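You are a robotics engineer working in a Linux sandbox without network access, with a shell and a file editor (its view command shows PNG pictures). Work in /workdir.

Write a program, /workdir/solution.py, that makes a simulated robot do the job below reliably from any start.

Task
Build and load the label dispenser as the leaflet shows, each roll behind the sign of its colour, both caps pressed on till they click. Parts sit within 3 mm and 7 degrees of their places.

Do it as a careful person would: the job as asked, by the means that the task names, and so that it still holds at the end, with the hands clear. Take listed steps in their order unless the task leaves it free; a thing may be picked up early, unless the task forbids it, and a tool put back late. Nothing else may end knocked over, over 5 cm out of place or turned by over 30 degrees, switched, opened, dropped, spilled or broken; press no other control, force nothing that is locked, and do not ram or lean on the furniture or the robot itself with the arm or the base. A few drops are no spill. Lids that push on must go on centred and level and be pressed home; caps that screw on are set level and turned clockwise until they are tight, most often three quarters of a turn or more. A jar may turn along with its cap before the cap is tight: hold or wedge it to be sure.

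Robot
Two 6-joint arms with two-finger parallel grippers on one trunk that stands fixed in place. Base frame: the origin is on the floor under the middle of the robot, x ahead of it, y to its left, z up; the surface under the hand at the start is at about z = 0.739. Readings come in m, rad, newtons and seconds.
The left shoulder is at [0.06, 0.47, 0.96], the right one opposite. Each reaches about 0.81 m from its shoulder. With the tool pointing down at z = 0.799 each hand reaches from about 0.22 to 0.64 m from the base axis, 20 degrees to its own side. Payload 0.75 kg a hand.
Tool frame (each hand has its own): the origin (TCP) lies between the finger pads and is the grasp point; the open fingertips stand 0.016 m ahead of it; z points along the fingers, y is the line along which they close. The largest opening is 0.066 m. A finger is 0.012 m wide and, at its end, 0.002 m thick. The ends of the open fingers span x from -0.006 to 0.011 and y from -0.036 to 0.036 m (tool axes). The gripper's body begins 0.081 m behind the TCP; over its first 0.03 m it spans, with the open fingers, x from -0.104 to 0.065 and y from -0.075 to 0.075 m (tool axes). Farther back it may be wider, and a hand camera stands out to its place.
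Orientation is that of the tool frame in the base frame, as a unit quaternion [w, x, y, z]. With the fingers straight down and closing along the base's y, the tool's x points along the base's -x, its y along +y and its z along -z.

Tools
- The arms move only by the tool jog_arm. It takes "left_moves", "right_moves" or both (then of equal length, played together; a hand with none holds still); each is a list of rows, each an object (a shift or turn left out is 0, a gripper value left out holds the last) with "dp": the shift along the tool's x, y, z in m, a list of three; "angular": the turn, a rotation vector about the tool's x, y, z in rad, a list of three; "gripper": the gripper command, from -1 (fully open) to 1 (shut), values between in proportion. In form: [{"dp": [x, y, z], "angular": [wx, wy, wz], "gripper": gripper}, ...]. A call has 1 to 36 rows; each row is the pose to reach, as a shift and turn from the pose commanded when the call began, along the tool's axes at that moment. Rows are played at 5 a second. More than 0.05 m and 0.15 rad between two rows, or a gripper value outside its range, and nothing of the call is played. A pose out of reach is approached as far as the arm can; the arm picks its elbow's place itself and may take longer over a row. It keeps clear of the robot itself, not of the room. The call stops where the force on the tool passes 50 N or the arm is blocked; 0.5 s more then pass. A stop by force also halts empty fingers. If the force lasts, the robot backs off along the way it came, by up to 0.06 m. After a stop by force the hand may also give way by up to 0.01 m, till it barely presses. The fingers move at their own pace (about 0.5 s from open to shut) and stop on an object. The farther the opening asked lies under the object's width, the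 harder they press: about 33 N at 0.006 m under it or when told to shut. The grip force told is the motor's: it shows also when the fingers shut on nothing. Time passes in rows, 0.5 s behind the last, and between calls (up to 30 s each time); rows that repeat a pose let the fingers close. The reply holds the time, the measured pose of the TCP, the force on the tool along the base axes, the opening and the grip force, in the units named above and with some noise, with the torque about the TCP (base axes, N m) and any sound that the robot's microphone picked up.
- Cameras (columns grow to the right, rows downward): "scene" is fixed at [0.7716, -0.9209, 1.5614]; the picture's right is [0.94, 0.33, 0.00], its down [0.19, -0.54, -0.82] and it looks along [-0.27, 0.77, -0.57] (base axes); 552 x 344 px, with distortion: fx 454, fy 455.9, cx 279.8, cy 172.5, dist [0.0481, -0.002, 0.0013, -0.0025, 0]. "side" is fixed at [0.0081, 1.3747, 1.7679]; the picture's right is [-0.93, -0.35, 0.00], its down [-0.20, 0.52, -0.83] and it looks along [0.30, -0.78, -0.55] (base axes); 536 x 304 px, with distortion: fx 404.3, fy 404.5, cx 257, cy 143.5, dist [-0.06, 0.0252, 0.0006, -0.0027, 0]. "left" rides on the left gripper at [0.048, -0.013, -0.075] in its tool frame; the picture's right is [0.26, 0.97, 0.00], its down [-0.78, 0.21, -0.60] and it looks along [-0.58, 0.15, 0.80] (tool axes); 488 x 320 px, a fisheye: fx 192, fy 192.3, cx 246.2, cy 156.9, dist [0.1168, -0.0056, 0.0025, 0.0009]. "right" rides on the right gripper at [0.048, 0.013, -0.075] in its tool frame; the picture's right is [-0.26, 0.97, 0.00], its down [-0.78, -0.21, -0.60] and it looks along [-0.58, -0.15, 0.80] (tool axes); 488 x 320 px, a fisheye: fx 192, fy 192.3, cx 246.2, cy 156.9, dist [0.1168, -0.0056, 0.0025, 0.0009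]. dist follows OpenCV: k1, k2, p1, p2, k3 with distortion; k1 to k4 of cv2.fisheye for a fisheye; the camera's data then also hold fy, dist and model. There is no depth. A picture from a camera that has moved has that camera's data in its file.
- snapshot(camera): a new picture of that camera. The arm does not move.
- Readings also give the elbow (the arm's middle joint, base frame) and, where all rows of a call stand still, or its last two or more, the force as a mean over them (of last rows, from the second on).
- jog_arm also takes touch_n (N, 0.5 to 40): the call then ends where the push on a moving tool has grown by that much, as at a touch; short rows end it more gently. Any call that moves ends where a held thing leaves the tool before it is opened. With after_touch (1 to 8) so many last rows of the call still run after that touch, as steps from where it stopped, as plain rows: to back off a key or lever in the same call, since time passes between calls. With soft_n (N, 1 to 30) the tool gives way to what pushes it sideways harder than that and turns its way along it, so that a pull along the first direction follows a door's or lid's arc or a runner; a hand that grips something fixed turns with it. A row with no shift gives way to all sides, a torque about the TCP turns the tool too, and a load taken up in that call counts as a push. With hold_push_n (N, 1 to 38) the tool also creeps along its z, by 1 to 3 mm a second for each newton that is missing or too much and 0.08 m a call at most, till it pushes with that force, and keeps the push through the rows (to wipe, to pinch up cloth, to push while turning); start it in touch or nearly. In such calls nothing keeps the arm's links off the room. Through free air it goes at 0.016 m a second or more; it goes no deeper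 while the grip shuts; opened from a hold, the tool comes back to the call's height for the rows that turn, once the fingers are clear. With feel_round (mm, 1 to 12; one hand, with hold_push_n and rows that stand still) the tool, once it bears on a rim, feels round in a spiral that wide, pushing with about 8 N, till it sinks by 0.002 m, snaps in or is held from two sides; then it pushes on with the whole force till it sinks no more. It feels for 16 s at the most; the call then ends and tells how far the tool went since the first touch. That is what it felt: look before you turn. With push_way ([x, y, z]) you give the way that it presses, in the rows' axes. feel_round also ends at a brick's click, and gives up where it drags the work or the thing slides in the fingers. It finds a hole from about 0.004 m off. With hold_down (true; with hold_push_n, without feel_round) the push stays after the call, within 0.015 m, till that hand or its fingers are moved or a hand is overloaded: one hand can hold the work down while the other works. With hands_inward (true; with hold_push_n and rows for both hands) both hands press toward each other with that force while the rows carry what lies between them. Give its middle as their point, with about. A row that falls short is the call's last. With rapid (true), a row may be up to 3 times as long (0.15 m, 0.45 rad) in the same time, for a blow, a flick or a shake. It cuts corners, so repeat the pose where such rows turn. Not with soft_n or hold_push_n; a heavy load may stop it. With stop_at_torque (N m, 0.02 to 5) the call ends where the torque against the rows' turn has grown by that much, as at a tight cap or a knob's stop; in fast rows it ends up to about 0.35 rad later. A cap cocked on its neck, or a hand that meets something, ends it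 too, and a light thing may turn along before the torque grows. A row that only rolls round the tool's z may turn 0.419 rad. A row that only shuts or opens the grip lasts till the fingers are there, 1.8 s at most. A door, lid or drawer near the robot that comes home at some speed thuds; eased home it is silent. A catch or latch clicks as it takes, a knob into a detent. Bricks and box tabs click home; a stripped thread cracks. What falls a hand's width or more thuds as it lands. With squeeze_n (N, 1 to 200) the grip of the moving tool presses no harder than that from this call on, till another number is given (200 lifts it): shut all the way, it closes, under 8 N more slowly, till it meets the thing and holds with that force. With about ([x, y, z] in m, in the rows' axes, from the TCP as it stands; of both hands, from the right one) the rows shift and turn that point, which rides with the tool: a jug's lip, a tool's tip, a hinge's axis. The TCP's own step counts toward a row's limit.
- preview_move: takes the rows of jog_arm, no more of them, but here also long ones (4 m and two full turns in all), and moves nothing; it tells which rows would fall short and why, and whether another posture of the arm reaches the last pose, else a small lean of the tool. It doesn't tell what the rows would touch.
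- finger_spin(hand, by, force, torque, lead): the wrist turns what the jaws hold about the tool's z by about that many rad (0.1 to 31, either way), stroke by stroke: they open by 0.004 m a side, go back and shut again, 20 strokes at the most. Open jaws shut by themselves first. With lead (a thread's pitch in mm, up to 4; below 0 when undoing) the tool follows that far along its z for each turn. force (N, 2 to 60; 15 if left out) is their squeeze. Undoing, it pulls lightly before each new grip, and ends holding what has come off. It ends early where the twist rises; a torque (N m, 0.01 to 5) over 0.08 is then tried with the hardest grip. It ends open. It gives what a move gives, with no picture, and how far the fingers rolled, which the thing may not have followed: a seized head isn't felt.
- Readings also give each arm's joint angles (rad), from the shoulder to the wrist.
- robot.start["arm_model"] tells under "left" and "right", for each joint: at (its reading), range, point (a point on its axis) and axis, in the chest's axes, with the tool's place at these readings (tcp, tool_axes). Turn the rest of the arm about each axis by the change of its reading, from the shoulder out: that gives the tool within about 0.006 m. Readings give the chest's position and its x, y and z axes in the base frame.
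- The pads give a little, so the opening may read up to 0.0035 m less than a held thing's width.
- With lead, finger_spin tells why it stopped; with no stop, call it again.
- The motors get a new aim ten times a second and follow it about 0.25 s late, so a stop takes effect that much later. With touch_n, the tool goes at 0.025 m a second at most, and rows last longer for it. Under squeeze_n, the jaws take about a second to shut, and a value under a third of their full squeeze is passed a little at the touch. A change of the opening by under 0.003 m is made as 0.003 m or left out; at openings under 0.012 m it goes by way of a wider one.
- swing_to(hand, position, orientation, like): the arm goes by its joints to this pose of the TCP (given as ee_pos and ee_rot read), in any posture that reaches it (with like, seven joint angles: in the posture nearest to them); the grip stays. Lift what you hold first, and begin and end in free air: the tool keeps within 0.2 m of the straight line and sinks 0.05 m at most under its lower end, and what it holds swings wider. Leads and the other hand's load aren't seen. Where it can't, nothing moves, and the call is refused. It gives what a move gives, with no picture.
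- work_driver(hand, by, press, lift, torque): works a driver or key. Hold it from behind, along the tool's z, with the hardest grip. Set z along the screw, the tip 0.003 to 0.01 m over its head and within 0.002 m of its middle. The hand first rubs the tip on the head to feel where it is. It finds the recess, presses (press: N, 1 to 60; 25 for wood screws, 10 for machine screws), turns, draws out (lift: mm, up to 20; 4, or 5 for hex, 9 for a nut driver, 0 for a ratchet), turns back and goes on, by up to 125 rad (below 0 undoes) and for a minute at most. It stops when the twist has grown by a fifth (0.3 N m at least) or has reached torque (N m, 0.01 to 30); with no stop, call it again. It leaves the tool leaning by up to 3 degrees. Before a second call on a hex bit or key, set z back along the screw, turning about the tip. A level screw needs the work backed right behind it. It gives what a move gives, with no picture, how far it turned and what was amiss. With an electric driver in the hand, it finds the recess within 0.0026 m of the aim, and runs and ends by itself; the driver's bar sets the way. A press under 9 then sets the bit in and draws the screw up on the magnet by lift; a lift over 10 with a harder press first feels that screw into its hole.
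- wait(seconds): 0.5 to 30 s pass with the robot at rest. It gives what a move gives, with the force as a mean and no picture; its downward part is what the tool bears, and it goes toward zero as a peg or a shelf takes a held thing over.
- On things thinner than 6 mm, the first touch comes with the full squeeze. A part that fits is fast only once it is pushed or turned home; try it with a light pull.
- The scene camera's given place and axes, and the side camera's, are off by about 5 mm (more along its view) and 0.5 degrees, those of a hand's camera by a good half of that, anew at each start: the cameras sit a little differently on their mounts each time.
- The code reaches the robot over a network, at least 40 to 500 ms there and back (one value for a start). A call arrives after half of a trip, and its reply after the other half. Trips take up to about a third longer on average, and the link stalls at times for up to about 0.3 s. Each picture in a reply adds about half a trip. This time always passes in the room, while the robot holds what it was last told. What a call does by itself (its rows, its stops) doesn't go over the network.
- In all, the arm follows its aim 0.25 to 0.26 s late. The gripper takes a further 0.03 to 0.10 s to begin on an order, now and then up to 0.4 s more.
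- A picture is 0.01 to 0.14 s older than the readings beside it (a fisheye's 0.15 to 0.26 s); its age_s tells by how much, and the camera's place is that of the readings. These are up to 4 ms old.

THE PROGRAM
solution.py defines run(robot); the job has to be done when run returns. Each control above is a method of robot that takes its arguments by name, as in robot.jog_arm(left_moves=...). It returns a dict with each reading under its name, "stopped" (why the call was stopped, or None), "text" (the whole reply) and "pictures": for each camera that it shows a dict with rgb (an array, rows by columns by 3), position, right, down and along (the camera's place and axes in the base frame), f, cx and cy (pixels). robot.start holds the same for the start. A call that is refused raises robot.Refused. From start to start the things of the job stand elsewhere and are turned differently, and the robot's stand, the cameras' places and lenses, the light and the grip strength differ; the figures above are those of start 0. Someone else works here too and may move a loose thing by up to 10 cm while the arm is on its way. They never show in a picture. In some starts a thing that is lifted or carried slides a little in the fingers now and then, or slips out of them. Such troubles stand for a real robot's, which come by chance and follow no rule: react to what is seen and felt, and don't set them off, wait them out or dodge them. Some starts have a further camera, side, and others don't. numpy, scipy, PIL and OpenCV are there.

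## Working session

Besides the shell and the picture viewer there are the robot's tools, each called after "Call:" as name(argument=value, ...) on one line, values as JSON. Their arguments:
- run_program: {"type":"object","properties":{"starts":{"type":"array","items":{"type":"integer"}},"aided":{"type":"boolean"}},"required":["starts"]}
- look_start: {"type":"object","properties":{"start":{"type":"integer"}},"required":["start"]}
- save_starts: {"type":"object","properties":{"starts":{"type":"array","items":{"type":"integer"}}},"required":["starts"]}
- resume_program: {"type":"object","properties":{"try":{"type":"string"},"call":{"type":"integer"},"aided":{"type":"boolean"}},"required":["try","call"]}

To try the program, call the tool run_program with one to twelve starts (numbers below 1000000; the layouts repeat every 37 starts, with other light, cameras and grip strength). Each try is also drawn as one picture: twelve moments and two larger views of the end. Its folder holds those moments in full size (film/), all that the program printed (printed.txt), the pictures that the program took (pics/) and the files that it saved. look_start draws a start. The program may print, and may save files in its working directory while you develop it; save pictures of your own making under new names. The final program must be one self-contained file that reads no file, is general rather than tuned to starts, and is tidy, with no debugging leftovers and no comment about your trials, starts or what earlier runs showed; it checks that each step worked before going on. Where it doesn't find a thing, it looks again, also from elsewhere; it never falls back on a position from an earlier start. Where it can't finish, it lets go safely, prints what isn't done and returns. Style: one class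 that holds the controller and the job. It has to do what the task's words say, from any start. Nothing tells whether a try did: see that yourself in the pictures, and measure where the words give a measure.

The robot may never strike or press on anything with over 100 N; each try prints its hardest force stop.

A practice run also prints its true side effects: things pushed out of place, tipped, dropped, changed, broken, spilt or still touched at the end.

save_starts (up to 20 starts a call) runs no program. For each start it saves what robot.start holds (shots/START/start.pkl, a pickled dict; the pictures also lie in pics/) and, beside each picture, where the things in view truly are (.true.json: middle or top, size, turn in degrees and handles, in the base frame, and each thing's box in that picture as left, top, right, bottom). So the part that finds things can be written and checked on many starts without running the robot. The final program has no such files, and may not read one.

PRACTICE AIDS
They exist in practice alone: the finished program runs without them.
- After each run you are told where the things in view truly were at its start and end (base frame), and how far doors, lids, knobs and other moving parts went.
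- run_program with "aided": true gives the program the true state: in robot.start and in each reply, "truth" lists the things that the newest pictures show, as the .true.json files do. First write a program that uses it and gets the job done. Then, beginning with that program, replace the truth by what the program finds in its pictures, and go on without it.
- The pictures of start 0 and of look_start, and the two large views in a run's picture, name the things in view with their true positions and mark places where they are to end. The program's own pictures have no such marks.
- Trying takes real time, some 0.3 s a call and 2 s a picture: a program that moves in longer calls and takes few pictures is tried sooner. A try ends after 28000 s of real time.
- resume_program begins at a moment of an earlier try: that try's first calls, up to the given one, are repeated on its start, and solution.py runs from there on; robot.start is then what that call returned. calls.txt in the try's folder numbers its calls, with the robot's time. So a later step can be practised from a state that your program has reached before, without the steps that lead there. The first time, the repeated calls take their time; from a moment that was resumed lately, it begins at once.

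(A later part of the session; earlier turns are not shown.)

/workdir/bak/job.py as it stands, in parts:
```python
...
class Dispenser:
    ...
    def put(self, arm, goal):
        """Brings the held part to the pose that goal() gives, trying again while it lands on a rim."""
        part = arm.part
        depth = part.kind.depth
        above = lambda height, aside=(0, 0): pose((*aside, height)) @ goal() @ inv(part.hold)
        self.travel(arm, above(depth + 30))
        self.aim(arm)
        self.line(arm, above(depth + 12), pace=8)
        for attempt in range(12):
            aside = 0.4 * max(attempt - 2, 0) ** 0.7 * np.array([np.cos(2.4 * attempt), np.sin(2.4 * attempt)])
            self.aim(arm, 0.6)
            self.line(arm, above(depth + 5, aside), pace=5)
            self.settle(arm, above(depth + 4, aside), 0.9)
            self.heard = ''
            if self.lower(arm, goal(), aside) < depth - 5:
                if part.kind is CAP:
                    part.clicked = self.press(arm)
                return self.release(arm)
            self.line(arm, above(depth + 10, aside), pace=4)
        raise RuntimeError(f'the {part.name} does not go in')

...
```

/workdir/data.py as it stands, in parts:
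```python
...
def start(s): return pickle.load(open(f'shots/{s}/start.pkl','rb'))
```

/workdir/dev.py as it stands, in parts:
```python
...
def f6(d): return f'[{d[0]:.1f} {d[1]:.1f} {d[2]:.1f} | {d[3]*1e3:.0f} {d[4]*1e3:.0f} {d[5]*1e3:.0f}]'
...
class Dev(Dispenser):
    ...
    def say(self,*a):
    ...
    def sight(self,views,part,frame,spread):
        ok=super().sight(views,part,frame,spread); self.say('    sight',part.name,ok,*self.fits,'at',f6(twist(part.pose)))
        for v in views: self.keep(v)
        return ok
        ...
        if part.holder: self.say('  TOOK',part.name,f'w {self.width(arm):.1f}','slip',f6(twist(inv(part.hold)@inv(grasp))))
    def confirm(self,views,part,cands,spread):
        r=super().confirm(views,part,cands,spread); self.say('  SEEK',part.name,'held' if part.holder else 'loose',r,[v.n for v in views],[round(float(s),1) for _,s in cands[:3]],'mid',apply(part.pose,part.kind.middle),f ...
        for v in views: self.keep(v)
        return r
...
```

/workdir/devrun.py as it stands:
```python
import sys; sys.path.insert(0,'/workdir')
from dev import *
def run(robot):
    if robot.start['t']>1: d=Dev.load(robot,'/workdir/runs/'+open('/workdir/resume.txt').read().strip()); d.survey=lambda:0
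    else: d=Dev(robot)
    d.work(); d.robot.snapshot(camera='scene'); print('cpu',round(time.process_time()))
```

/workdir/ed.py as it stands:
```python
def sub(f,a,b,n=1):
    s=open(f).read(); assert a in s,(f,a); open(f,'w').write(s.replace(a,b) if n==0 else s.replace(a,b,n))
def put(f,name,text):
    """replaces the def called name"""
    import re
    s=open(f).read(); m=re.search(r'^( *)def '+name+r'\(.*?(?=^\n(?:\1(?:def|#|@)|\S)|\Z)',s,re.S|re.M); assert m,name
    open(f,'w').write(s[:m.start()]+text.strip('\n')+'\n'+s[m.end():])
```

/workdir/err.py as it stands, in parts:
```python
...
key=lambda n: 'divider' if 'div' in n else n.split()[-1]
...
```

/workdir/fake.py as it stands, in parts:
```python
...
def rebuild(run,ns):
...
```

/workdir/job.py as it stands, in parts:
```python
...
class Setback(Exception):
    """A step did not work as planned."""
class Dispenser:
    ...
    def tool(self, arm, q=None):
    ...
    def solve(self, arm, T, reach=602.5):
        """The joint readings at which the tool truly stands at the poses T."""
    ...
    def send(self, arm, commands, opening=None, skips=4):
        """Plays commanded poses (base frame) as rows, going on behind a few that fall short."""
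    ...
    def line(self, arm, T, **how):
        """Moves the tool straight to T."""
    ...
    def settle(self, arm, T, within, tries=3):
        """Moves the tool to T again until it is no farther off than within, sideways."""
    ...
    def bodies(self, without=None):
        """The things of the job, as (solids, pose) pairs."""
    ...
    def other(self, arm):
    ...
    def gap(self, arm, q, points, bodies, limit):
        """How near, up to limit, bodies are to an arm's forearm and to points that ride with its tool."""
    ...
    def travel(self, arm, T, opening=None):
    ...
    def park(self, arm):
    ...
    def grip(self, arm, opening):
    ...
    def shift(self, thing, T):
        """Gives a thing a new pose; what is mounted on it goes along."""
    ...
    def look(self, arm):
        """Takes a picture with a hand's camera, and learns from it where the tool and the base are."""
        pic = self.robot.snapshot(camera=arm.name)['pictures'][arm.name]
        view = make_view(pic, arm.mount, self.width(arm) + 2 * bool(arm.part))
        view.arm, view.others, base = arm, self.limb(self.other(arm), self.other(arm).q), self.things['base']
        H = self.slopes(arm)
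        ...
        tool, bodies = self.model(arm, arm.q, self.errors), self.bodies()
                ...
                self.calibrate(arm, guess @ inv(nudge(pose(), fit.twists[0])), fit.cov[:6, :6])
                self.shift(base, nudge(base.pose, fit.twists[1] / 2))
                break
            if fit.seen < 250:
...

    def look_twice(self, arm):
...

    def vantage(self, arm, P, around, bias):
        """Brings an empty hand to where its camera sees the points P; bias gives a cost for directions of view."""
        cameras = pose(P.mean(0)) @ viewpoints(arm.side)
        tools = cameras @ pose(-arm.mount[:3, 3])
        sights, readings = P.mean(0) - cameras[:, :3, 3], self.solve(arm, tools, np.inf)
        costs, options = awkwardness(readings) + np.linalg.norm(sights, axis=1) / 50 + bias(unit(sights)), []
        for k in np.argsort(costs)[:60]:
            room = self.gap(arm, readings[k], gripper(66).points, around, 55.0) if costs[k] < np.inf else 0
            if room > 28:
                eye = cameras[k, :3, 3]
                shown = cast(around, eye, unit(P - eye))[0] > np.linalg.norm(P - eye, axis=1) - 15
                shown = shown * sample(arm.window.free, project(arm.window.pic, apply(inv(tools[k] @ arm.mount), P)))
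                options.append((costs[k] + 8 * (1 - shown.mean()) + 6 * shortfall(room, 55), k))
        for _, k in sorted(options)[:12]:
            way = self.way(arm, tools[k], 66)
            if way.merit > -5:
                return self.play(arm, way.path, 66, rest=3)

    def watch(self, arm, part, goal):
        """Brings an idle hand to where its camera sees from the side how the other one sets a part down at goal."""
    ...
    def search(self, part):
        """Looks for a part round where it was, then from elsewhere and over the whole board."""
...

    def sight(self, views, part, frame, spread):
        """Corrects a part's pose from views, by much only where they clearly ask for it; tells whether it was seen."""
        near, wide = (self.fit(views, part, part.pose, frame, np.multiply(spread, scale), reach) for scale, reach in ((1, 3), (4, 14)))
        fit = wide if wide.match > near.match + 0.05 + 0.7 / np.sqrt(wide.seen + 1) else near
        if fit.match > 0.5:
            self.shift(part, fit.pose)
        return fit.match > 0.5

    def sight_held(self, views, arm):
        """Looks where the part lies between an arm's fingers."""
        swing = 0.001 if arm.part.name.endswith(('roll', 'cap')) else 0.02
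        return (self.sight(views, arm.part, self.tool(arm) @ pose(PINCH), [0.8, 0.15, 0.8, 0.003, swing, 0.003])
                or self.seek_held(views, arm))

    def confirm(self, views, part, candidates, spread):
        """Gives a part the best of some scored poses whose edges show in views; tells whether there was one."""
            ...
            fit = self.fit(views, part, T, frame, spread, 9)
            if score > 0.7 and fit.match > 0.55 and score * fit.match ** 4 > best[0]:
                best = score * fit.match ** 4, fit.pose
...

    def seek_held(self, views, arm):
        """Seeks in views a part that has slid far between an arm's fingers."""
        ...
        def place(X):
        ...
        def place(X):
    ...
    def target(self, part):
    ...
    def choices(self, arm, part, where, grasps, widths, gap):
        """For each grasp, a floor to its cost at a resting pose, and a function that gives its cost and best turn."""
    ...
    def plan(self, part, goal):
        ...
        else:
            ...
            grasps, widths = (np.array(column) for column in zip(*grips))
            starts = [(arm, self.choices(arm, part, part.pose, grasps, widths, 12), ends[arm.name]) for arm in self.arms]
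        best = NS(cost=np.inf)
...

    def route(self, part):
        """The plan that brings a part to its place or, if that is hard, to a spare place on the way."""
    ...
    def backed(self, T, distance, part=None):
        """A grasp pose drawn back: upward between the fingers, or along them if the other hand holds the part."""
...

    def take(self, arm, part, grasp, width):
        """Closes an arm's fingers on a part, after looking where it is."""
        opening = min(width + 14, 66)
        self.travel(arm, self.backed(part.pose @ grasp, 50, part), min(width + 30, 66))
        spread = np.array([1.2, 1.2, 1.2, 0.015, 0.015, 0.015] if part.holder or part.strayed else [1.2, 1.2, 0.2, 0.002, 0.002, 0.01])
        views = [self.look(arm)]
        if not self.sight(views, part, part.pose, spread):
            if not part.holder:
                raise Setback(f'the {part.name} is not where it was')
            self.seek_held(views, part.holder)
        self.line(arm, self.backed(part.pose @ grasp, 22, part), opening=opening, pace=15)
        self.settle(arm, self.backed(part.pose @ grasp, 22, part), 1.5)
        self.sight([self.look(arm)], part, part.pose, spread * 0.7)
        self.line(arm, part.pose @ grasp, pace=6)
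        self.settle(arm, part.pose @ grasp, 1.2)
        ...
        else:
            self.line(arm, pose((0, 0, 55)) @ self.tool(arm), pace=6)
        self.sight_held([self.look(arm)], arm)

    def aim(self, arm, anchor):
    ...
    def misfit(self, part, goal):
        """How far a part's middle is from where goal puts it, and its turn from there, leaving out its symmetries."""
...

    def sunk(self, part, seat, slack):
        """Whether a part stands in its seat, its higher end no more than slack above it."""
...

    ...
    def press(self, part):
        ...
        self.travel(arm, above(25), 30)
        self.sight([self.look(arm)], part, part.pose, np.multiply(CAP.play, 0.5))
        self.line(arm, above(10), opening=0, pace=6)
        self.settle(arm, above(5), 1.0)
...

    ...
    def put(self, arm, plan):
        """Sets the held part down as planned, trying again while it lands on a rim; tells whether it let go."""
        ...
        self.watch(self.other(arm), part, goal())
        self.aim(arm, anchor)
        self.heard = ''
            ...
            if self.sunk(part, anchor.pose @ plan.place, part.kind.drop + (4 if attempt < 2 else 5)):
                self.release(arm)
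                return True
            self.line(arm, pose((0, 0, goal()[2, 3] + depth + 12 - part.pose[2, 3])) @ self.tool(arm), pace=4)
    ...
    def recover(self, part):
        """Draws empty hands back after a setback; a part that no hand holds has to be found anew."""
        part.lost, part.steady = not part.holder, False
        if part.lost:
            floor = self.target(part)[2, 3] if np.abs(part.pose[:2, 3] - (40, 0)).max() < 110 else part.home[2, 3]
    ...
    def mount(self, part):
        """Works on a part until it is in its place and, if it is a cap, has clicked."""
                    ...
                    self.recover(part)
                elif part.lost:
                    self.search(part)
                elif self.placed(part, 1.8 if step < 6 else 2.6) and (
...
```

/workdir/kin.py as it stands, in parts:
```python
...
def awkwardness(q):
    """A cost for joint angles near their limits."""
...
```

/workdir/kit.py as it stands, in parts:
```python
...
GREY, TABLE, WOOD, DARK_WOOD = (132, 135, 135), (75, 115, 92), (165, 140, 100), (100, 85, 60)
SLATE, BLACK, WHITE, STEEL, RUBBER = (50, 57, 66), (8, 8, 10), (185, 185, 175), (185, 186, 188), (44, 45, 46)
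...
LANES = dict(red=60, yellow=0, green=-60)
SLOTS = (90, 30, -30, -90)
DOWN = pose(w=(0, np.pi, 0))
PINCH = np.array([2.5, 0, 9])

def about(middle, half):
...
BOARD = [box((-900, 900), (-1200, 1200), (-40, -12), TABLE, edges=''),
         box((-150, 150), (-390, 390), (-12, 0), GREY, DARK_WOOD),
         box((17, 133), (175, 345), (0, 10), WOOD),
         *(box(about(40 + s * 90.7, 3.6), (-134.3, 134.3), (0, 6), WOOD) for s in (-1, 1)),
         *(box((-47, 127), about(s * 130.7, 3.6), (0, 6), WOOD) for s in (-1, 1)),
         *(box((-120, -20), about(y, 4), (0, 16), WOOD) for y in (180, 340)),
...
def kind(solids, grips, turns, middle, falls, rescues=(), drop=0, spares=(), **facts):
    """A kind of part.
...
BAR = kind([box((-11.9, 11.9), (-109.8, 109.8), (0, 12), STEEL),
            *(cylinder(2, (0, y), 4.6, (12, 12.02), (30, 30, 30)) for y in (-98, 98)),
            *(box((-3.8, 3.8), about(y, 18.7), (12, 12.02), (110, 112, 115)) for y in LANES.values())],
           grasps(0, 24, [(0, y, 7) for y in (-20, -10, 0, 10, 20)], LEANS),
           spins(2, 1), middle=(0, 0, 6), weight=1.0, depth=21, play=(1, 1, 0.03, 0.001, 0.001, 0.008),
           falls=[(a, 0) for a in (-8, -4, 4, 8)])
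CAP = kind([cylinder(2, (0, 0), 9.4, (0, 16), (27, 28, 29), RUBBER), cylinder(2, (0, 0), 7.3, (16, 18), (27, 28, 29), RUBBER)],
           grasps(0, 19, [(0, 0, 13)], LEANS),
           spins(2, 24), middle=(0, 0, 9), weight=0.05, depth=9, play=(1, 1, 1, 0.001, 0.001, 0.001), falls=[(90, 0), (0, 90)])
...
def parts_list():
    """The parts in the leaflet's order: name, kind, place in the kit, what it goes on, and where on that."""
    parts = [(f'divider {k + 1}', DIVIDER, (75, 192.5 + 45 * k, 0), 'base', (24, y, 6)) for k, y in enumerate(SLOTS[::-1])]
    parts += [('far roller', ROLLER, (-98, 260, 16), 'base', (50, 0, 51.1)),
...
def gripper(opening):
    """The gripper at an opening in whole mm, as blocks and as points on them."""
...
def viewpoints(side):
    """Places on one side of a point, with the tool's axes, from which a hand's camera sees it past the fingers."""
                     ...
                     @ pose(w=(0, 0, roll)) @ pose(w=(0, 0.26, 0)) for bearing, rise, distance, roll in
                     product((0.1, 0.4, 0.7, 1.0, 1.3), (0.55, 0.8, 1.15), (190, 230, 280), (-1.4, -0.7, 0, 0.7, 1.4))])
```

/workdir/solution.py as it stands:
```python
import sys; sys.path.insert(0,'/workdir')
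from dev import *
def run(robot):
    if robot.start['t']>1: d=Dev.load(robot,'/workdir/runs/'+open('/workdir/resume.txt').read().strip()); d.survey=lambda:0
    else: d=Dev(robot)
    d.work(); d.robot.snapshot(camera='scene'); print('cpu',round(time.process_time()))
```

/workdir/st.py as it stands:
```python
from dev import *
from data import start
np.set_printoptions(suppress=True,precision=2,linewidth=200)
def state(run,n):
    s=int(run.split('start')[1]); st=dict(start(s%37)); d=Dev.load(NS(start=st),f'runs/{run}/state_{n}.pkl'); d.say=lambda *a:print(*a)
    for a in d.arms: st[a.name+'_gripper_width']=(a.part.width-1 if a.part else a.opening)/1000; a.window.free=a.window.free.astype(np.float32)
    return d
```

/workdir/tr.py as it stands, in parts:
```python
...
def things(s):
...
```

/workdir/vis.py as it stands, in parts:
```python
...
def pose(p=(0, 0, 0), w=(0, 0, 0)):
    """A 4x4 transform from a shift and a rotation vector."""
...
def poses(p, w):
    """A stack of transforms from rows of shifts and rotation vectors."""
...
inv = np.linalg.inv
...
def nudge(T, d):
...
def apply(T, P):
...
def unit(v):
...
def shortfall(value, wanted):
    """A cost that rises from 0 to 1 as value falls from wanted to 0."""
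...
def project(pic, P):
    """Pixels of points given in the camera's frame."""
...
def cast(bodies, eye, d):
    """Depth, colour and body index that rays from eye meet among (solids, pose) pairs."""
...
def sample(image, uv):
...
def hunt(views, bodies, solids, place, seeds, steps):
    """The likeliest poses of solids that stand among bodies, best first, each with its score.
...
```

```bash
cd /workdir && mkdir -p bak/r021 && cp vis.py kin.py kit.py job.py dev.py bak/r021/ && python3 - <<'E'
from ed import *
put('job.py','vantage','''
    def vantage(self, arm, P, around, bias):
        """Brings an empty hand to where its camera sees the points P; bias gives a cost for directions of view."""
        cameras = pose(P.mean(0)) @ viewpoints(arm.side)
        tools = cameras @ pose(-arm.mount[:3, 3])
        sights, readings = P.mean(0) - cameras[:, :3, 3], self.solve(arm, tools, np.inf)
        costs, options = awkwardness(readings) + np.linalg.norm(sights, axis=1) / 50 + bias(unit(sights)), []
        for k in np.argsort(costs)[:np.isfinite(costs).sum()]:
            room = self.gap(arm, readings[k], gripper(66).points, around, 55.0) if len(options) < 20 else 0
            if room > 28:
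                eye = cameras[k, :3, 3]
                shown = cast(around, eye, unit(P - eye))[0] > np.linalg.norm(P - eye, axis=1) - 15
                shown = shown * sample(arm.window.free, project(arm.window.pic, apply(inv(tools[k] @ arm.mount), P)))
                options.append((costs[k] + 8 * (1 - shown.mean()) + 6 * shortfall(room, 55), k))
        for _, k in sorted(options):
            way = self.way(arm, tools[k], 66)
            if way.merit > -5:
                return self.play(arm, way.path, 66, rest=3)
''')
sub('kit.py',"product((0.1, 0.4, 0.7, 1.0, 1.3), (0.55, 0.8, 1.15), (190, 230, 280), (-1.4, -0.7, 0, 0.7, 1.4))])","product(np.arange(0.1, 1.7, 0.3), (0.4, 0.55, 0.8, 1.15), (190, 230, 280), (-1.4, -0.7, 0, 0.7, 1.4))])")
E
cat > t_nov.py <<'E'
from st import *
import glob,re
for run in sorted(glob.glob('runs/021_*')):
  last=None
  for l in open(run+'/log.txt'):
    if ' plan ' in l: last=l.split()[0]
    if 'NOVANT' not in l: continue
    d=state(run[5:],last); d.say=lambda *a:0
    arm=[a for a in d.arms if a.part][0]; p=arm.part; pl=d.route(p); g=d.things[pl.anchor].pose@pl.place@pl.turn
    p.pose=pose((0,0,p.kind.depth+28))@g; arm.q=d.solve(arm,p.pose@inv(p.hold)); o=d.other(arm); res=['NONE']
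    def play(a,path,*r,**k): res[0]=((d.tool(a,path[-1])@a.mount)[:3,3]-g[:3,3]).round(),path[-1]
    d.play=play; t=time.time(); d.watch(o,p,g); print(run[9:],p.name,*res[0],round(time.time()-t,1))
E
OMP_NUM_THREADS=1 python3 t_nov.py
```

```text
start10 far roller [   9. -239.  156.] [0.37 0.37 1.9  1.64 0.74 2.34] 4.0
start10 near roller [   7. -212.   99.] [0.49 0.47 2.06 2.15 0.85 1.88] 3.5
start10 guide bar [  -1. -212.  113.] [0.63 0.4  2.28 2.41 0.89 1.67] 4.2
start10 right cap [-114.  178.  113.] [ 0.72  0.54  2.1   2.29  0.83 -0.96] 3.0
start10 green sign [-52. 189. 148.] [0.75 0.4  2.25 2.51 0.78 0.87] 3.4
start12 guide bar [  -1. -212.  113.] [0.65 0.64 1.83 1.9  0.82 1.97] 2.7
start12 left cap [-139. -217.  132.] [ 0.94  0.64  1.98  2.59  0.86 -0.4 ] 2.6
start15 far roller [ -54. -204.   99.] [0.48 0.53 2.06 2.35 0.81 1.69] 3.9
start15 near roller [-181. -154.  156.] [ 1.17  0.22  2.25 -1.93  0.68  0.52] 3.3
start15 guide bar [ -1. 212. 113.] [0.63 0.5  2.23 2.39 0.94 1.63] 4.0
start15 green sign [-64. 230. 174.] [ 0.58  0.48  2.12  2.1   0.94 -0.09] 3.5
start16 far roller [ -54. -204.   99.] [0.41 0.44 2.14 2.09 0.84 1.82] 3.7
start16 near roller [   8. -195.  211.] [0.24 0.43 1.71 1.09 1.21 1.12] 3.8
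start16 guide bar [ -1. 212. 113.] [ 0.49  0.67  1.83  1.63  1.08 -0.63] 2.7
start16 red sign [  4. 132. 164.] [0.62 0.38 2.12 1.81 0.69 0.72] 2.8
start16 green sign [-64. 230. 174.] [ 0.71  0.34  2.06  1.85  0.65 -0.46] 3.1
start20 divider 2 [ 11. 258. 153.] [0.42 0.51 1.95 1.97 0.84 1.97] 3.6
start20 far roller [ -67. -249.  119.] [0.38 0.44 2.04 2.04 0.85 1.97] 3.9
start20 guide bar [ -1. 212. 113.] [0.61 0.42 2.25 2.34 0.86 1.66] 3.7
start20 green sign [-64. 230. 174.] [ 0.59  0.4   2.16  2.07  0.87 -0.07] 3.1
start3 far roller [  10. -239.  157.] [0.21 0.26 2.11 1.57 0.87 2.18] 4.2
start3 guide bar [  0. 258. 132.] [0.59 0.37 2.24 2.01 0.94 1.74] 3.2
start3 left cap [  6. 212. 113.] [0.43 0.36 2.3  1.88 1.03 1.72] 2.5
start3 right cap [-64. 230. 169.] [ 0.78  0.5   1.98  1.95  0.86 -0.04] 3.1
start3 red sign [-114.  178.  118.] [ 0.6   0.46  2.36  2.2   1.04 -1.09] 2.9
start3 green sign [  6. 196. 148.] [0.79 0.55 1.93 2.02 0.83 1.18] 3.1
start7 far roller [ -67. -249.  119.] [0.48 0.45 2.02 2.26 0.71 1.87] 3.5
start7 far roller [   9. -239.  156.] [0.36 0.56 1.58 1.42 0.83 2.49] 3.5
start7 guide bar [  -1. -212.  113.] [0.52 0.5  2.08 2.06 0.89 1.84] 4.1
start7 right cap [  7. 239. 169.] [0.43 0.52 1.94 1.8  1.04 0.67] 3.5
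```

```bash
cd /workdir && python3 - <<'E'
import glob,re,collections,numpy as np
D=collections.defaultdict(list)
for f in glob.glob('runs/021_*/log.txt'):
    if 'start9' in f: continue
    k=0; stage=None
    for l in open(f):
        m=re.search(r' plan (.*?) \S+s cost',l)
        if m:
            stage='take' if stage in(None,'done') else ('hand' if 'HANDOVER' in l else 'put'); k=0
        if 'SEAT' in l or 'TROUBLE' in l: stage='done'
        m=re.search(r'sight (.*?) (True|False) (\d+) (\S+) \[.*?\] (\d+) (\S+)',l)
        if m:
            n='divider' if 'div' in m[1] else m[1].split()[-1]; D[n,stage,min(k,3)].append(max(float(m[4]),float(m[6])-.1)); k+=1
for k in sorted(D): v=np.sort(D[k]); print(k,len(v),v[:4].round(2),np.median(v).round(2))
E
```

```text
('bar', 'put', 0) 41 [0.62 0.65 0.65 0.68] 0.9
('bar', 'put', 1) 11 [0.85 0.85 0.87 0.9 ] 0.9
('bar', 'put', 2) 41 [0.58 0.61 0.7  0.7 ] 0.91
('bar', 'put', 3) 30 [0.57 0.74 0.76 0.8 ] 0.89
('bar', 'take', 0) 11 [0.88 0.91 0.92 0.93] 0.95
('bar', 'take', 1) 11 [0.85 0.85 0.91 0.92] 0.93
('bar', 'take', 2) 11 [0.68 0.74 0.76 0.8 ] 0.82
('cap', 'done', 3) 22 [0.87 0.87 0.88 0.91] 0.97
('cap', 'put', 0) 22 [0.79 0.87 0.87 0.88] 0.94
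('cap', 'put', 1) 22 [0.7  0.82 0.84 0.86] 0.92
('cap', 'put', 2) 22 [0.59 0.66 0.77 0.77] 0.88
('cap', 'take', 0) 28 [0.   0.   0.   0.09] 1.0
('cap', 'take', 1) 22 [0.94 1.   1.   1.  ] 1.0
('cap', 'take', 2) 22 [0.88 0.88 0.91 0.91] 1.0
('divider', 'hand', 0) 20 [0.43 0.45 0.51 0.51] 0.54
('divider', 'hand', 1) 20 [0.46 0.47 0.48 0.51] 0.6
('divider', 'hand', 2) 20 [0.41 0.47 0.48 0.48] 0.54
('divider', 'hand', 3) 20 [0.43 0.43 0.45 0.48] 0.55
('divider', 'put', 0) 44 [0.64 0.65 0.66 0.67] 0.82
('divider', 'put', 1) 44 [0.59 0.62 0.63 0.63] 0.85
('divider', 'put', 2) 44 [0.6  0.61 0.61 0.69] 0.81
('divider', 'take', 0) 44 [0.66 0.69 0.69 0.7 ] 0.82
('divider', 'take', 1) 44 [0.6  0.61 0.62 0.63] 0.74
('divider', 'take', 2) 44 [0.25 0.25 0.29 0.33] 0.6
('roll', 'hand', 0) 9 [0.71 0.75 0.76 0.76] 0.77
('roll', 'hand', 1) 9 [0.76 0.77 0.79 0.81] 0.86
('roll', 'hand', 2) 9 [0.72 0.73 0.77 0.78] 0.88
('roll', 'hand', 3) 9 [0.68 0.82 0.83 0.84] 0.9
('roll', 'put', 0) 35 [0.6  0.64 0.64 0.66] 0.72
('roll', 'put', 1) 35 [0.63 0.65 0.67 0.68] 0.76
('roll', 'put', 2) 35 [0.57 0.62 0.64 0.67] 0.77
('roll', 'take', 0) 36 [0.13 0.63 0.83 0.83] 0.95
('roll', 'take', 1) 35 [0.7  0.72 0.74 0.76] 0.85
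('roll', 'take', 2) 35 [0.65 0.73 0.76 0.76] 0.88
('roller', 'put', 0) 28 [0.65 0.66 0.69 0.7 ] 0.9
('roller', 'put', 1) 28 [0.74 0.74 0.76 0.79] 0.87
('roller', 'put', 2) 28 [0.46 0.58 0.59 0.68] 0.82
('roller', 'take', 0) 27 [0.64 0.75 0.76 0.84] 0.98
('roller', 'take', 1) 27 [0.6  0.64 0.78 0.84] 0.98
('roller', 'take', 2) 27 [0.45 0.49 0.69 0.79] 0.93
('sign', 'hand', 0) 2 [0.64 0.69] 0.66
('sign', 'hand', 1) 2 [0.64 0.76] 0.7
('sign', 'hand', 2) 2 [0.83 0.84] 0.84
('sign', 'hand', 3) 2 [0.7  0.79] 0.74
('sign', 'put', 1) 30 [0.71 0.72 0.74 0.77] 0.84
('sign', 'put', 3) 60 [0.58 0.62 0.64 0.71] 0.79
('sign', 'take', 0) 30 [0.5  0.51 0.52 0.54] 0.58
('sign', 'take', 1) 30 [0.42 0.45 0.47 0.48] 0.52
('sign', 'take', 2) 30 [0.53 0.57 0.58 0.6 ] 0.7
```

```bash
cd /workdir && for s in 2 15 6; do grep -A4 "plan .* sign" runs/021_start$s/log.txt | grep -B1 "sight.*-[123][0-9][0-9]\.. -\?0.0" | cut -c1-110 | head -12; done
```

```text
510   look 163 r 354 0.7 [-0.1 0.3 0.5 | 3 2 3] base [0.0 0.1 0.0 | -0 -0 1] w 35.8
510     sight red sign True 48 0.51 [0.1 -0.2 -0.0 | -0 -0 0] 48 0.47 [2.2 -0.6 0.1 | 0 1 13] at [-19.9 -340.2
--
546   look 174 r 1041 0.84 [0.7 0.2 0.7 | 6 -2 -4] base [-0.4 -0.2 0.0 | -0 -0 3] w 66.1
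546     sight yellow sign True 49 0.83 [-0.1 -0.4 -0.0 | 0 0 2] 49 0.84 [-0.2 -0.4 -0.2 | -0 4 7] at [-20.1 -1
--
580   look 185 r 396 0.72 [0.6 -0.3 0.7 | 2 1 -4] base [0.0 -0.1 0.0 | -0 -0 1] w 35.8
580     sight green sign True 53 0.55 [0.1 -0.4 -0.0 | 0 -0 -4] 53 0.57 [0.2 -0.5 -0.1 | 0 -2 -14] at [-19.9 -
490   look 164 r 359 0.69 [-0.0 -0.2 -0.5 | -0 0 2] base [0.1 0.1 0.1 | -0 -0 1] w 35.6
490     sight red sign True 53 0.56 [0.1 -0.1 0.0 | -0 -0 -1] 53 0.61 [0.4 -0.1 0.2 | -0 -6 -5] at [-19.9 -340
--
523   look 175 r 959 0.79 [0.6 1.0 0.2 | 3 -9 0] base [0.1 0.1 0.1 | -0 -0 -0] w 65.7
523     sight yellow sign True 48 0.79 [0.0 -0.2 -0.0 | 0 -0 2] 48 0.78 [-0.1 -0.2 -0.2 | 1 -0 7] at [-20.0 -1
--
552   look 186 r 798 0.8 [0.1 0.2 -0.2 | 1 1 2] base [0.3 -0.1 0.1 | -0 -0 -1] w 35.6
552     sight green sign True 52 0.60 [0.0 -0.1 -0.0 | -0 0 -2] 52 0.59 [-0.0 -0.1 -0.1 | -0 2 -6] at [-20.0 -
562   look 182 r 402 0.67 [-0.4 -0.4 -0.1 | 1 0 1] base [0.0 0.2 0.0 | -0 -0 -0] w 36.4
562     sight red sign True 53 0.56 [-0.1 -0.2 0.0 | -0 0 1] 53 0.40 [1.2 -1.5 0.3 | 0 -9 4] at [-20.1 -340.2 
--
610   look 197 r 850 0.81 [-0.6 0.1 -0.1 | -2 1 -1] base [-0.1 -0.1 0.0 | -0 -0 1] w 36.0
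610     sight yellow sign True 50 0.67 [0.0 -1.4 0.0 | 0 0 3] 50 0.69 [-0.1 -2.0 -0.1 | -1 4 8] at [-20.0 -191
--
643   look 208 r 452 0.75 [0.0 0.0 0.3 | -0 1 0] base [-0.3 0.1 0.0 | -0 -0 2] w 35.6
643     sight green sign True 51 0.61 [0.2 -0.1 -0.0 | -0 0 1] 51 0.46 [0.4 1.3 0.1 | 1 -3 -3] at [-19.8 -265.
```

```bash
cd /workdir && S=4 H=45 C=3 python3 multi.py "021_start2/:163:red sign" "021_start2/:164:red sign" "021_start2/:185:green sign" "021_start15:186:green sign" "021_start12:42:divider 4" "021_start7:46:divider 4" 2>&1 | tail -3; ls -la v/a.png
```

```text
    d=pickle.load(open(glob.glob(f'runs/{run}*/view{n:03d}.pkl')[0],'rb')); d['pic']['rgb']=cv2.imdecode(d['png'],1); return NS(**d)
                       ~~~~~~~~~~~~~~~~~~~~~~~~~~~~~~~~~~~~~~~~~^^^
IndexError: list index out of range
-rw-r--r-- 1 agent agent 1662558 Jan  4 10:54 v/a.png
```

```bash
cd /workdir && sed -i "s|glob.glob(f'runs/{run}\*/view{n:03d}.pkl')\[0\]|f'runs/{run}/view{n:03d}.pkl'|" show.py && S=4 H=45 C=3 python3 multi.py "021_start2:163:red sign" "021_start2:164:red sign" "021_start2:185:green sign" "021_start15:186:green sign" "021_start12:42:divider 4" "021_start7:46:divider 4" 2>&1 | tail -3; ls -la v/a.png
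```

```text
-rw-r--r-- 1 agent agent 843389 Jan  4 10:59 v/a.png
```

View /workdir/v/a.png

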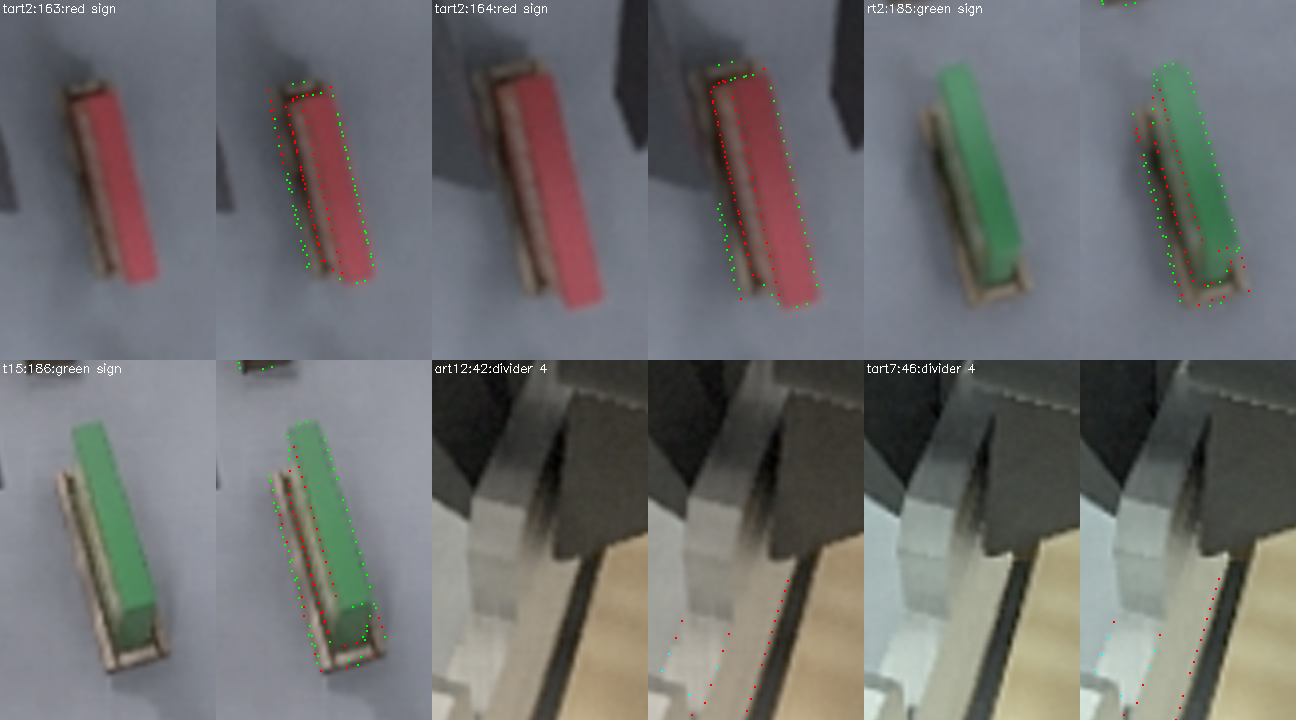

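```bash
cd /workdir && python3 - <<'E'
from ed import *
sub('kit.py',"SLOTS = (90, 30, -30, -90)\n","SLOTS = (90, 30, -30, -90)\nRACK = (192.5, 237.5, 282.5, 327.5)\n")
sub('kit.py',"         box((17, 133), (175, 345), (0, 10), WOOD),\n","         box((17, 133), (175, 345), (0, 10), WOOD),\n         *(box(about(75, 50.6), about(y, 3), (10, 10.02), RUBBER, edges='') for y in RACK),\n")
sub('kit.py',"(75, 192.5 + 45 * k, 0)","(75, RACK[k], 0)")
E
cat > t_lift.py <<'E'
from fake import *
import re
for run in sorted(glob.glob('runs/021_*')):
    o=''; n=None
    for l in open(run+'/log.txt'):
        m=re.search(r'look (\d+)',l)
        if m: n=int(m[1])
        m=re.search(r'TOOK (divider \d)',l)
        if m:
            d,views,ds=rebuild(run[5:],[n]); name,start,frame,spread,_=ds[0].sights[0]
            if start[2,3]>100: continue
            f=d.fit(views,d.things[name],start,frame,spread,3); o+=f' {f.match:.2f}'
    print(run[9:],o)
E
python3 t_lift.py
```

```text
start10  0.60 0.78 0.85 0.80
start12  0.82 0.85 0.85 0.79
start15  0.86 0.86 0.79 0.78
start16  0.91 0.89 0.70 0.82
start2  0.29 0.92 0.88 0.86
start20  0.87 0.89 0.88 0.82
start3  0.83 0.94 0.84 0.79
start32  0.96 0.92 0.87 0.95
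start4  0.86 0.93 0.92 0.82
start6  0.76 0.74 0.90 0.75
start7  0.90 0.85 0.86 0.77
start9  0.08
```

```bash
cd /workdir && python3 - <<'E'
from ed import *
put('job.py','sight','''
    def sight(self, views, part, frame, spread):
        """Corrects a part's pose from views, by much only where they clearly ask for it; tells how well it matches."""
        near, wide = (self.fit(views, part, part.pose, frame, np.multiply(spread, scale), reach) for scale, reach in ((1, 3), (4, 14)))
        fit = wide if wide.match > max(near.match + 0.05 + 0.7 / np.sqrt(wide.seen + 1), 0.5) else near
        if fit.match > 0.5:
            self.shift(part, fit.pose)
        return fit.match
''')
put('job.py','sight_held','''
    def sight_held(self, views, arm):
        """Corrects from views where the part lies between an arm's fingers; tells how well it matches."""
        swing = 0.001 if arm.part.name.endswith(('roll', 'cap')) else 0.02
        return self.sight(views, arm.part, self.tool(arm) @ pose(PINCH), [0.8, 0.15, 0.8, 0.003, swing, 0.003])
''')
put('job.py','aim','''
    def aim(self, arm):
        """Looks from both hands at the held part and at what it goes on."""
        views, anchor = self.look_twice(arm), self.things[arm.part.anchor]
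        if anchor.name == 'guide bar':
            self.sight(views, anchor, anchor.pose, np.multiply(BAR.play, 0.3))
        if self.sight_held(views, arm) < 0.5:
            self.seek_held(views, arm)

    def examine(self, arm):
        """Holds a part that may have slid in the fingers over the base, where the other hand can look at it."""
        part = arm.part
        height = self.target(part)[2, 3] + part.kind.depth + 85
        spots = [pose(np.r_[x, y * arm.side, height] - part.pose[:3, 3]) @ self.tool(arm) for x, y in product((-80, -20), (40, 120))]
        self.park(self.other(arm))
        self.travel(arm, min(spots, key=lambda T: awkwardness(self.solve(arm, T, np.inf))))
        self.watch(self.other(arm), part, part.pose)
        self.aim(arm)
        part.lost = False
''')
sub('job.py','self.aim(arm, anchor)','self.aim(arm)',0)
sub('job.py','''        views = [self.look(arm)]
        if not self.sight(views, part, part.pose, spread):
            if not part.holder:
                raise Setback(f'the {part.name} is not where it was')
            self.seek_held(views, part.holder)
        self.line(arm, self.backed(part.pose @ grasp, 22, part), opening=opening, pace=15)
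        self.settle(arm, self.backed(part.pose @ grasp, 22, part), 1.5)
        self.sight([self.look(arm)], part, part.pose, spread * 0.7)
''','''        self.expect(arm, part, spread)
        self.line(arm, self.backed(part.pose @ grasp, 22, part), opening=opening, pace=15)
        self.settle(arm, self.backed(part.pose @ grasp, 22, part), 1.5)
        self.expect(arm, part, spread * 0.7)
''')
sub('job.py','''    def take(self, arm, part, grasp, width):''','''    def expect(self, arm, part, spread):
        """Looks at a part that a hand is about to touch, and makes sure that it is still there."""
        if self.sight([self.look(arm)], part, part.pose, spread) < 0.3:
            raise Setback(f'the {part.name} is not where it was')

    def leeway(self, part):
        """By how much the fingers open wider than a part to take it: less where it stands among the others."""
        return 7 if np.linalg.norm(self.misfit(part, self.target(part))[0]) < 12 and part.name.endswith('roll') else 14

    def take(self, arm, part, grasp, width):''')
sub('job.py',"opening = min(width + 14, 66)","opening = min(width + self.leeway(part), 66)")
sub('job.py',"self.choices(arm, part, part.pose, grasps, widths, 12)","self.choices(arm, part, part.pose, grasps, widths, self.leeway(part) - 2)")
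sub('job.py','''            self.line(arm, pose((0, 0, 55)) @ self.tool(arm), pace=6)
        self.sight_held([self.look(arm)], arm)
''','''            self.line(arm, pose((0, 0, 55)) @ self.tool(arm), pace=6)
        part.lost = self.sight_held([self.look(arm)], arm) < (0.3 if giver else 0.5)
''')
sub('job.py',"        self.sight([self.look(arm)], part, part.pose, np.multiply(CAP.play, 0.5))\n","        self.expect(arm, part, np.multiply(CAP.play, 0.5))\n")
put('job.py','release','''
    def relax(self, arm):
        """Takes the strain off an arm's joints, so that it stays put when it lets go."""
        arm.way = np.zeros(6)
        self.play(arm, [arm.q], learn=False)

    def centre(self, arm, seat):
        """Slides the held part along the dispenser to the middle of its seat."""
        for _ in range(4):
            off = self.misfit(arm.part, seat)[0][1]
            if abs(off) > 0.8:
                self.line(arm, pose((0, -off, 0)) @ self.tool(arm), pace=3, learn=False)

    def release(self, arm):
        """Lets go of the held part where it is and draws the fingers away."""
        part = arm.part
        self.relax(arm)
        arm.part = part.holder = None
        self.grip(arm, min(part.width + 7, 66))
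        self.line(arm, self.backed(self.tool(arm), 40), pace=4)
''')
sub('job.py','''                self.release(arm)
                return True''','''                if 'roll' in part.name:
                    self.centre(arm, goal())
                self.release(arm)
                return True''')
sub('job.py','''        """Draws empty hands back after a setback; a part that no hand holds has to be found anew."""
        part.lost, part.steady = not part.holder, False
        if part.lost:''','''        """Draws empty hands back after a setback; the part has to be found anew."""
        part.lost, part.steady = True, False
        if not part.holder:''')
sub('job.py','''                elif part.lost:
                    self.search(part)''','''                elif part.lost and part.holder:
                    self.examine(part.holder)
                elif part.lost:
                    self.search(part)''')
sub('dev.py',"self.say('    sight',part.name,ok,","self.say('    sight',part.name,ok>.5,")
sub('dev.py',"    def sunk(self",'''    def release(self,arm):
        t=[]; send=self.send; y=lambda: f'{self.tool(arm)[1,3]-y0:.1f}'; y0=self.tool(arm)[1,3]-self.misfit(arm.part,self.target(arm.part))[0][1]; n=arm.part.name; t.append(y())
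        def spy(*a,**k): send(*a,**k); t.append(y())
        self.send=spy
        try: super().release(arm)
        finally: del self.send; self.say('  RELEASE',n,*t)
    def examine(self,arm): self.say('EXAMINE'); super().examine(arm)
    def sunk(self''')
E
cat > t_slid.py <<'E'
from fake import *
import re,time,collections
rng=np.random.default_rng(1); C=collections.Counter()
for run in sorted(glob.glob('runs/021_*'))[int(sys.argv[1])::2]:
    L=open(run+'/log.txt').read().split('\n')
    for i,l in enumerate(L[:-4]):
        if not re.search(r' vantage',l) or 'sight' not in L[i+3]: continue
        ns=[int(re.search(r'look (\d+)',x)[1]) for x in L[i+1:i+3]]
        d,views,ds=rebuild(run[5:],ns); p=d.things[ds[-1].held]; arm=d.arms[ds[-1].hand=='right']; arm.part=p; p.holder=arm; k=err.key(p.name)
        if rng.random()>(.7 if k=='divider' else .35): continue
        true=p.pose; pinch=arm.T@pose(PINCH); up=unit(pinch[2,:3]*(1,0,1)); s=rng.uniform(4,dict(divider=28,roller=8,bar=12,cap=11,roll=14,sign=16)[k]); a=rng.normal(0,.1)*(k not in('roll',))
        p.pose=pinch@pose(up*s,(0,a,0))@inv(pinch)@true; m=d.sight_held(views,arm); ok=m>.5 or d.seek_held(views,arm)
        sh,tu=d.misfit(p,true); good=np.linalg.norm(sh)<2 and np.linalg.norm(tu)<(.03 if k!='cap' else .25); C[k,bool(good)]+=1
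        if not good: print(run[9:],p.name,ns,f'{s:.0f} {a:.2f} m {m:.2f}',ok,f6(np.r_[sh,tu]))
print(sorted(C.items()))
E
export OMP_NUM_THREADS=1; python3 t_slid.py 0 > /tmp/a0 2>&1 & python3 t_slid.py 1 > /tmp/a1 2>&1; wait; cat /tmp/a0 /tmp/a1
```

```text
start2 divider 1 [14, 15] 22 -0.05 m 0.71 True [1.3 0.7 5.4 | -12 -135 16]
start3 near roller [73, 74] 7 0.09 m 0.76 True [-0.2 0.9 12.2 | -122 -0 -3]
start4 divider 1 [14, 15] 14 -0.23 m 0.89 True [0.2 0.2 1.1 | -3 -42 4]
start4 far roller [81, 82] 8 0.18 m 0.64 True [-2.0 -0.1 6.9 | -75 -0 -25]
start4 near roller [92, 93] 4 0.01 m 0.71 True [0.0 0.0 4.0 | 34 -0 0]
start7 yellow sign [184, 185] 13 0.04 m 0.78 True [2.6 -0.0 14.4 | 1 52 5]
start7 green sign [195, 196] 16 0.08 m 0.31 True [0.3 0.2 0.6 | -31 -2 0]
[(('cap', True), 3), (('divider', False), 2), (('divider', True), 15), (('roll', True), 6), (('roller', False), 3), (('roller', True), 1), (('sign', False), 2), (('sign', True), 6)]
start12 divider 4 [43, 44] 17 0.03 m 0.50 True [-0.6 -1.2 14.2 | -13 6 4]
start12 right cap [102, 103] 10 -0.05 m 1.00 True [0.0 -0.7 1.9 | 47 13 0]
start32 far roller [62, 63] 6 -0.03 m 0.91 True [0.0 -0.1 2.6 | 26 0 1]
start6 divider 4 [51, 52] 14 -0.23 m 0.72 True [-0.9 0.1 2.1 | 4 49 -1]
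[(('bar', True), 1), (('cap', False), 1), (('cap', True), 1), (('divider', False), 2), (('divider', True), 10), (('roll', True), 7), (('roller', False), 1), (('sign', True), 4)]
```

```bash
cd /workdir && python3 - <<'E'
from ed import *
sub('job.py','''        if self.sight_held(views, arm) < 0.5:
            self.seek_held(views, arm)
''','''        before, match = part.pose, self.sight_held(views, arm)
        if part.lost or match < 0.6 or np.linalg.norm(self.misfit(part, before)[0]) > 2:
            self.seek_held(views, arm, max(match + 0.06, 0.55))
''')
sub('job.py',"views, anchor = self.look_twice(arm), self.things[arm.part.anchor]","part, anchor, views = arm.part, self.things[arm.part.anchor], self.look_twice(arm)")
sub('job.py',"def confirm(self, views, part, candidates, spread):","def confirm(self, views, part, candidates, spread, needed=0.55):")
sub('job.py',"if score > 0.7 and fit.match > 0.55 and","if score > 0.7 and fit.match > needed and")
put('job.py','seek_held','''
    def seek_held(self, views, arm, needed):
        """Seeks in views a part that has slid far between an arm's fingers."""
        part, pinch = arm.part, self.tool(arm) @ pose(PINCH)
        spread = np.array([12, 0, 12, 0, 0 if part.name.endswith('roll') else 0.25, 0])
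        seeds = np.random.default_rng(0).normal(size=(3000, 6)) * spread

        def place(X):
            return pinch @ poses(X[:, :3], X[:, 3:]) @ inv(pinch) @ part.pose, np.exp(-((X / (90, 1, 90, 1, 1.5, 1)) ** 2).sum(1))
        candidates = hunt(views, self.bodies(part), part.solids, place, seeds, spread / 4)
        lower = np.outer(range(0, 30, 4), np.r_[-unit(pinch[2, :3] * (1, 0, 1)), 0, 0, 0])
        candidates += [(T, max(candidates[0][1], 1)) for T in place(lower)[0]]
        self.confirm(views, part, candidates, spread / 6 + (0, 0.4, 0, 0.008, 0.001, 0.008), needed)
''')
sub('dev.py',"def confirm(self,views,part,cands,spread):\n        r=super().confirm(views,part,cands,spread)","def confirm(self,views,part,cands,*a):\n        r=super().confirm(views,part,cands,*a)")
sub('t_slid.py',"m=d.sight_held(views,arm); ok=m>.5 or d.seek_held(views,arm)","d.look_twice=lambda a:views; p.lost='L' in os.environ; m=0; ok=d.aim(arm)")
sub('t_slid.py',"        p.pose=pinch@","        if 'Z' in os.environ: s=a=0\n        p.pose=pinch@")
E
export OMP_NUM_THREADS=1; time (L=1 python3 t_slid.py 0 > /tmp/a0 2>&1 & L=1 python3 t_slid.py 1 > /tmp/a1 2>&1; wait); cat /tmp/a0 /tmp/a1; (Z=1 L=1 python3 t_slid.py 0 > /tmp/a0 2>&1 & Z=1 L=1 python3 t_slid.py 1 > /tmp/a1 2>&1; wait); cat /tmp/a0 /tmp/a1
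```

```text
start4 divider 1 [14, 15] 14 -0.23 m 0.00 None [0.2 0.2 1.1 | -3 -42 4]
start4 near roller [92, 93] 4 0.01 m 0.00 None [0.0 0.0 4.0 | 34 -0 0]
start7 yellow sign [184, 185] 13 0.04 m 0.00 None [-0.5 -0.0 14.9 | 1 226 3]
[(('cap', True), 3), (('divider', False), 1), (('divider', True), 16), (('roll', True), 6), (('roller', False), 1), (('roller', True), 3), (('sign', False), 1), (('sign', True), 7)]
start12 right cap [102, 103] 10 -0.05 m 0.00 None [0.0 -0.7 1.9 | 47 13 0]
start32 far roller [62, 63] 6 -0.03 m 0.00 None [0.0 -0.1 2.6 | 26 0 1]
start6 divider 4 [51, 52] 14 -0.23 m 0.00 None [-0.9 0.1 2.1 | 4 49 -1]
[(('bar', True), 1), (('cap', False), 1), (('cap', True), 1), (('divider', False), 1), (('divider', True), 11), (('roll', True), 7), (('roller', False), 1), (('sign', True), 4)]
[(('cap', True), 3), (('divider', True), 17), (('roll', True), 6), (('roller', True), 4), (('sign', True), 8)]
[(('bar', True), 1), (('cap', True), 2), (('divider', True), 12), (('roll', True), 7), (('roller', True), 1), (('sign', True), 4)]
real	0m37.874s
user	1m1.791s
sys	0m2.016s
```

```bash
cd /workdir && python3 - <<'E'
from ed import *
sub('job.py','''                self.shift(base, nudge(base.pose, fit.twists[1] / 2))
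''','''                if unit((inv(view.camera) @ base.pose)[:3, 3])[2] > 0.6:
                    self.shift(base, nudge(base.pose, fit.twists[1] / 2))
''')
E
cat > tr.sh <<'E'
#!/bin/bash
# tr.sh RUN : troubles of all tries in a run
cd /workdir; grep -H -e TROUBLE -e SEEK -e TIGHT -e NOVANT -e TEXT -e EXAMINE -e 'INSPECTED \[.[a-z]' -e "SUNK False" -e "SEAT.*False" -e DROP runs/$1*/log.txt | sed 's/runs.[0-9]*_start//; s/.log.txt//; s/  */ /g; s/Setback//' | grep -v "heard: snap" | cut -c1-${W:-130}
E
chmod +x tr.sh
python3 -c "import dev"; cp devrun.py solution.py
```

```text
(no output)
```

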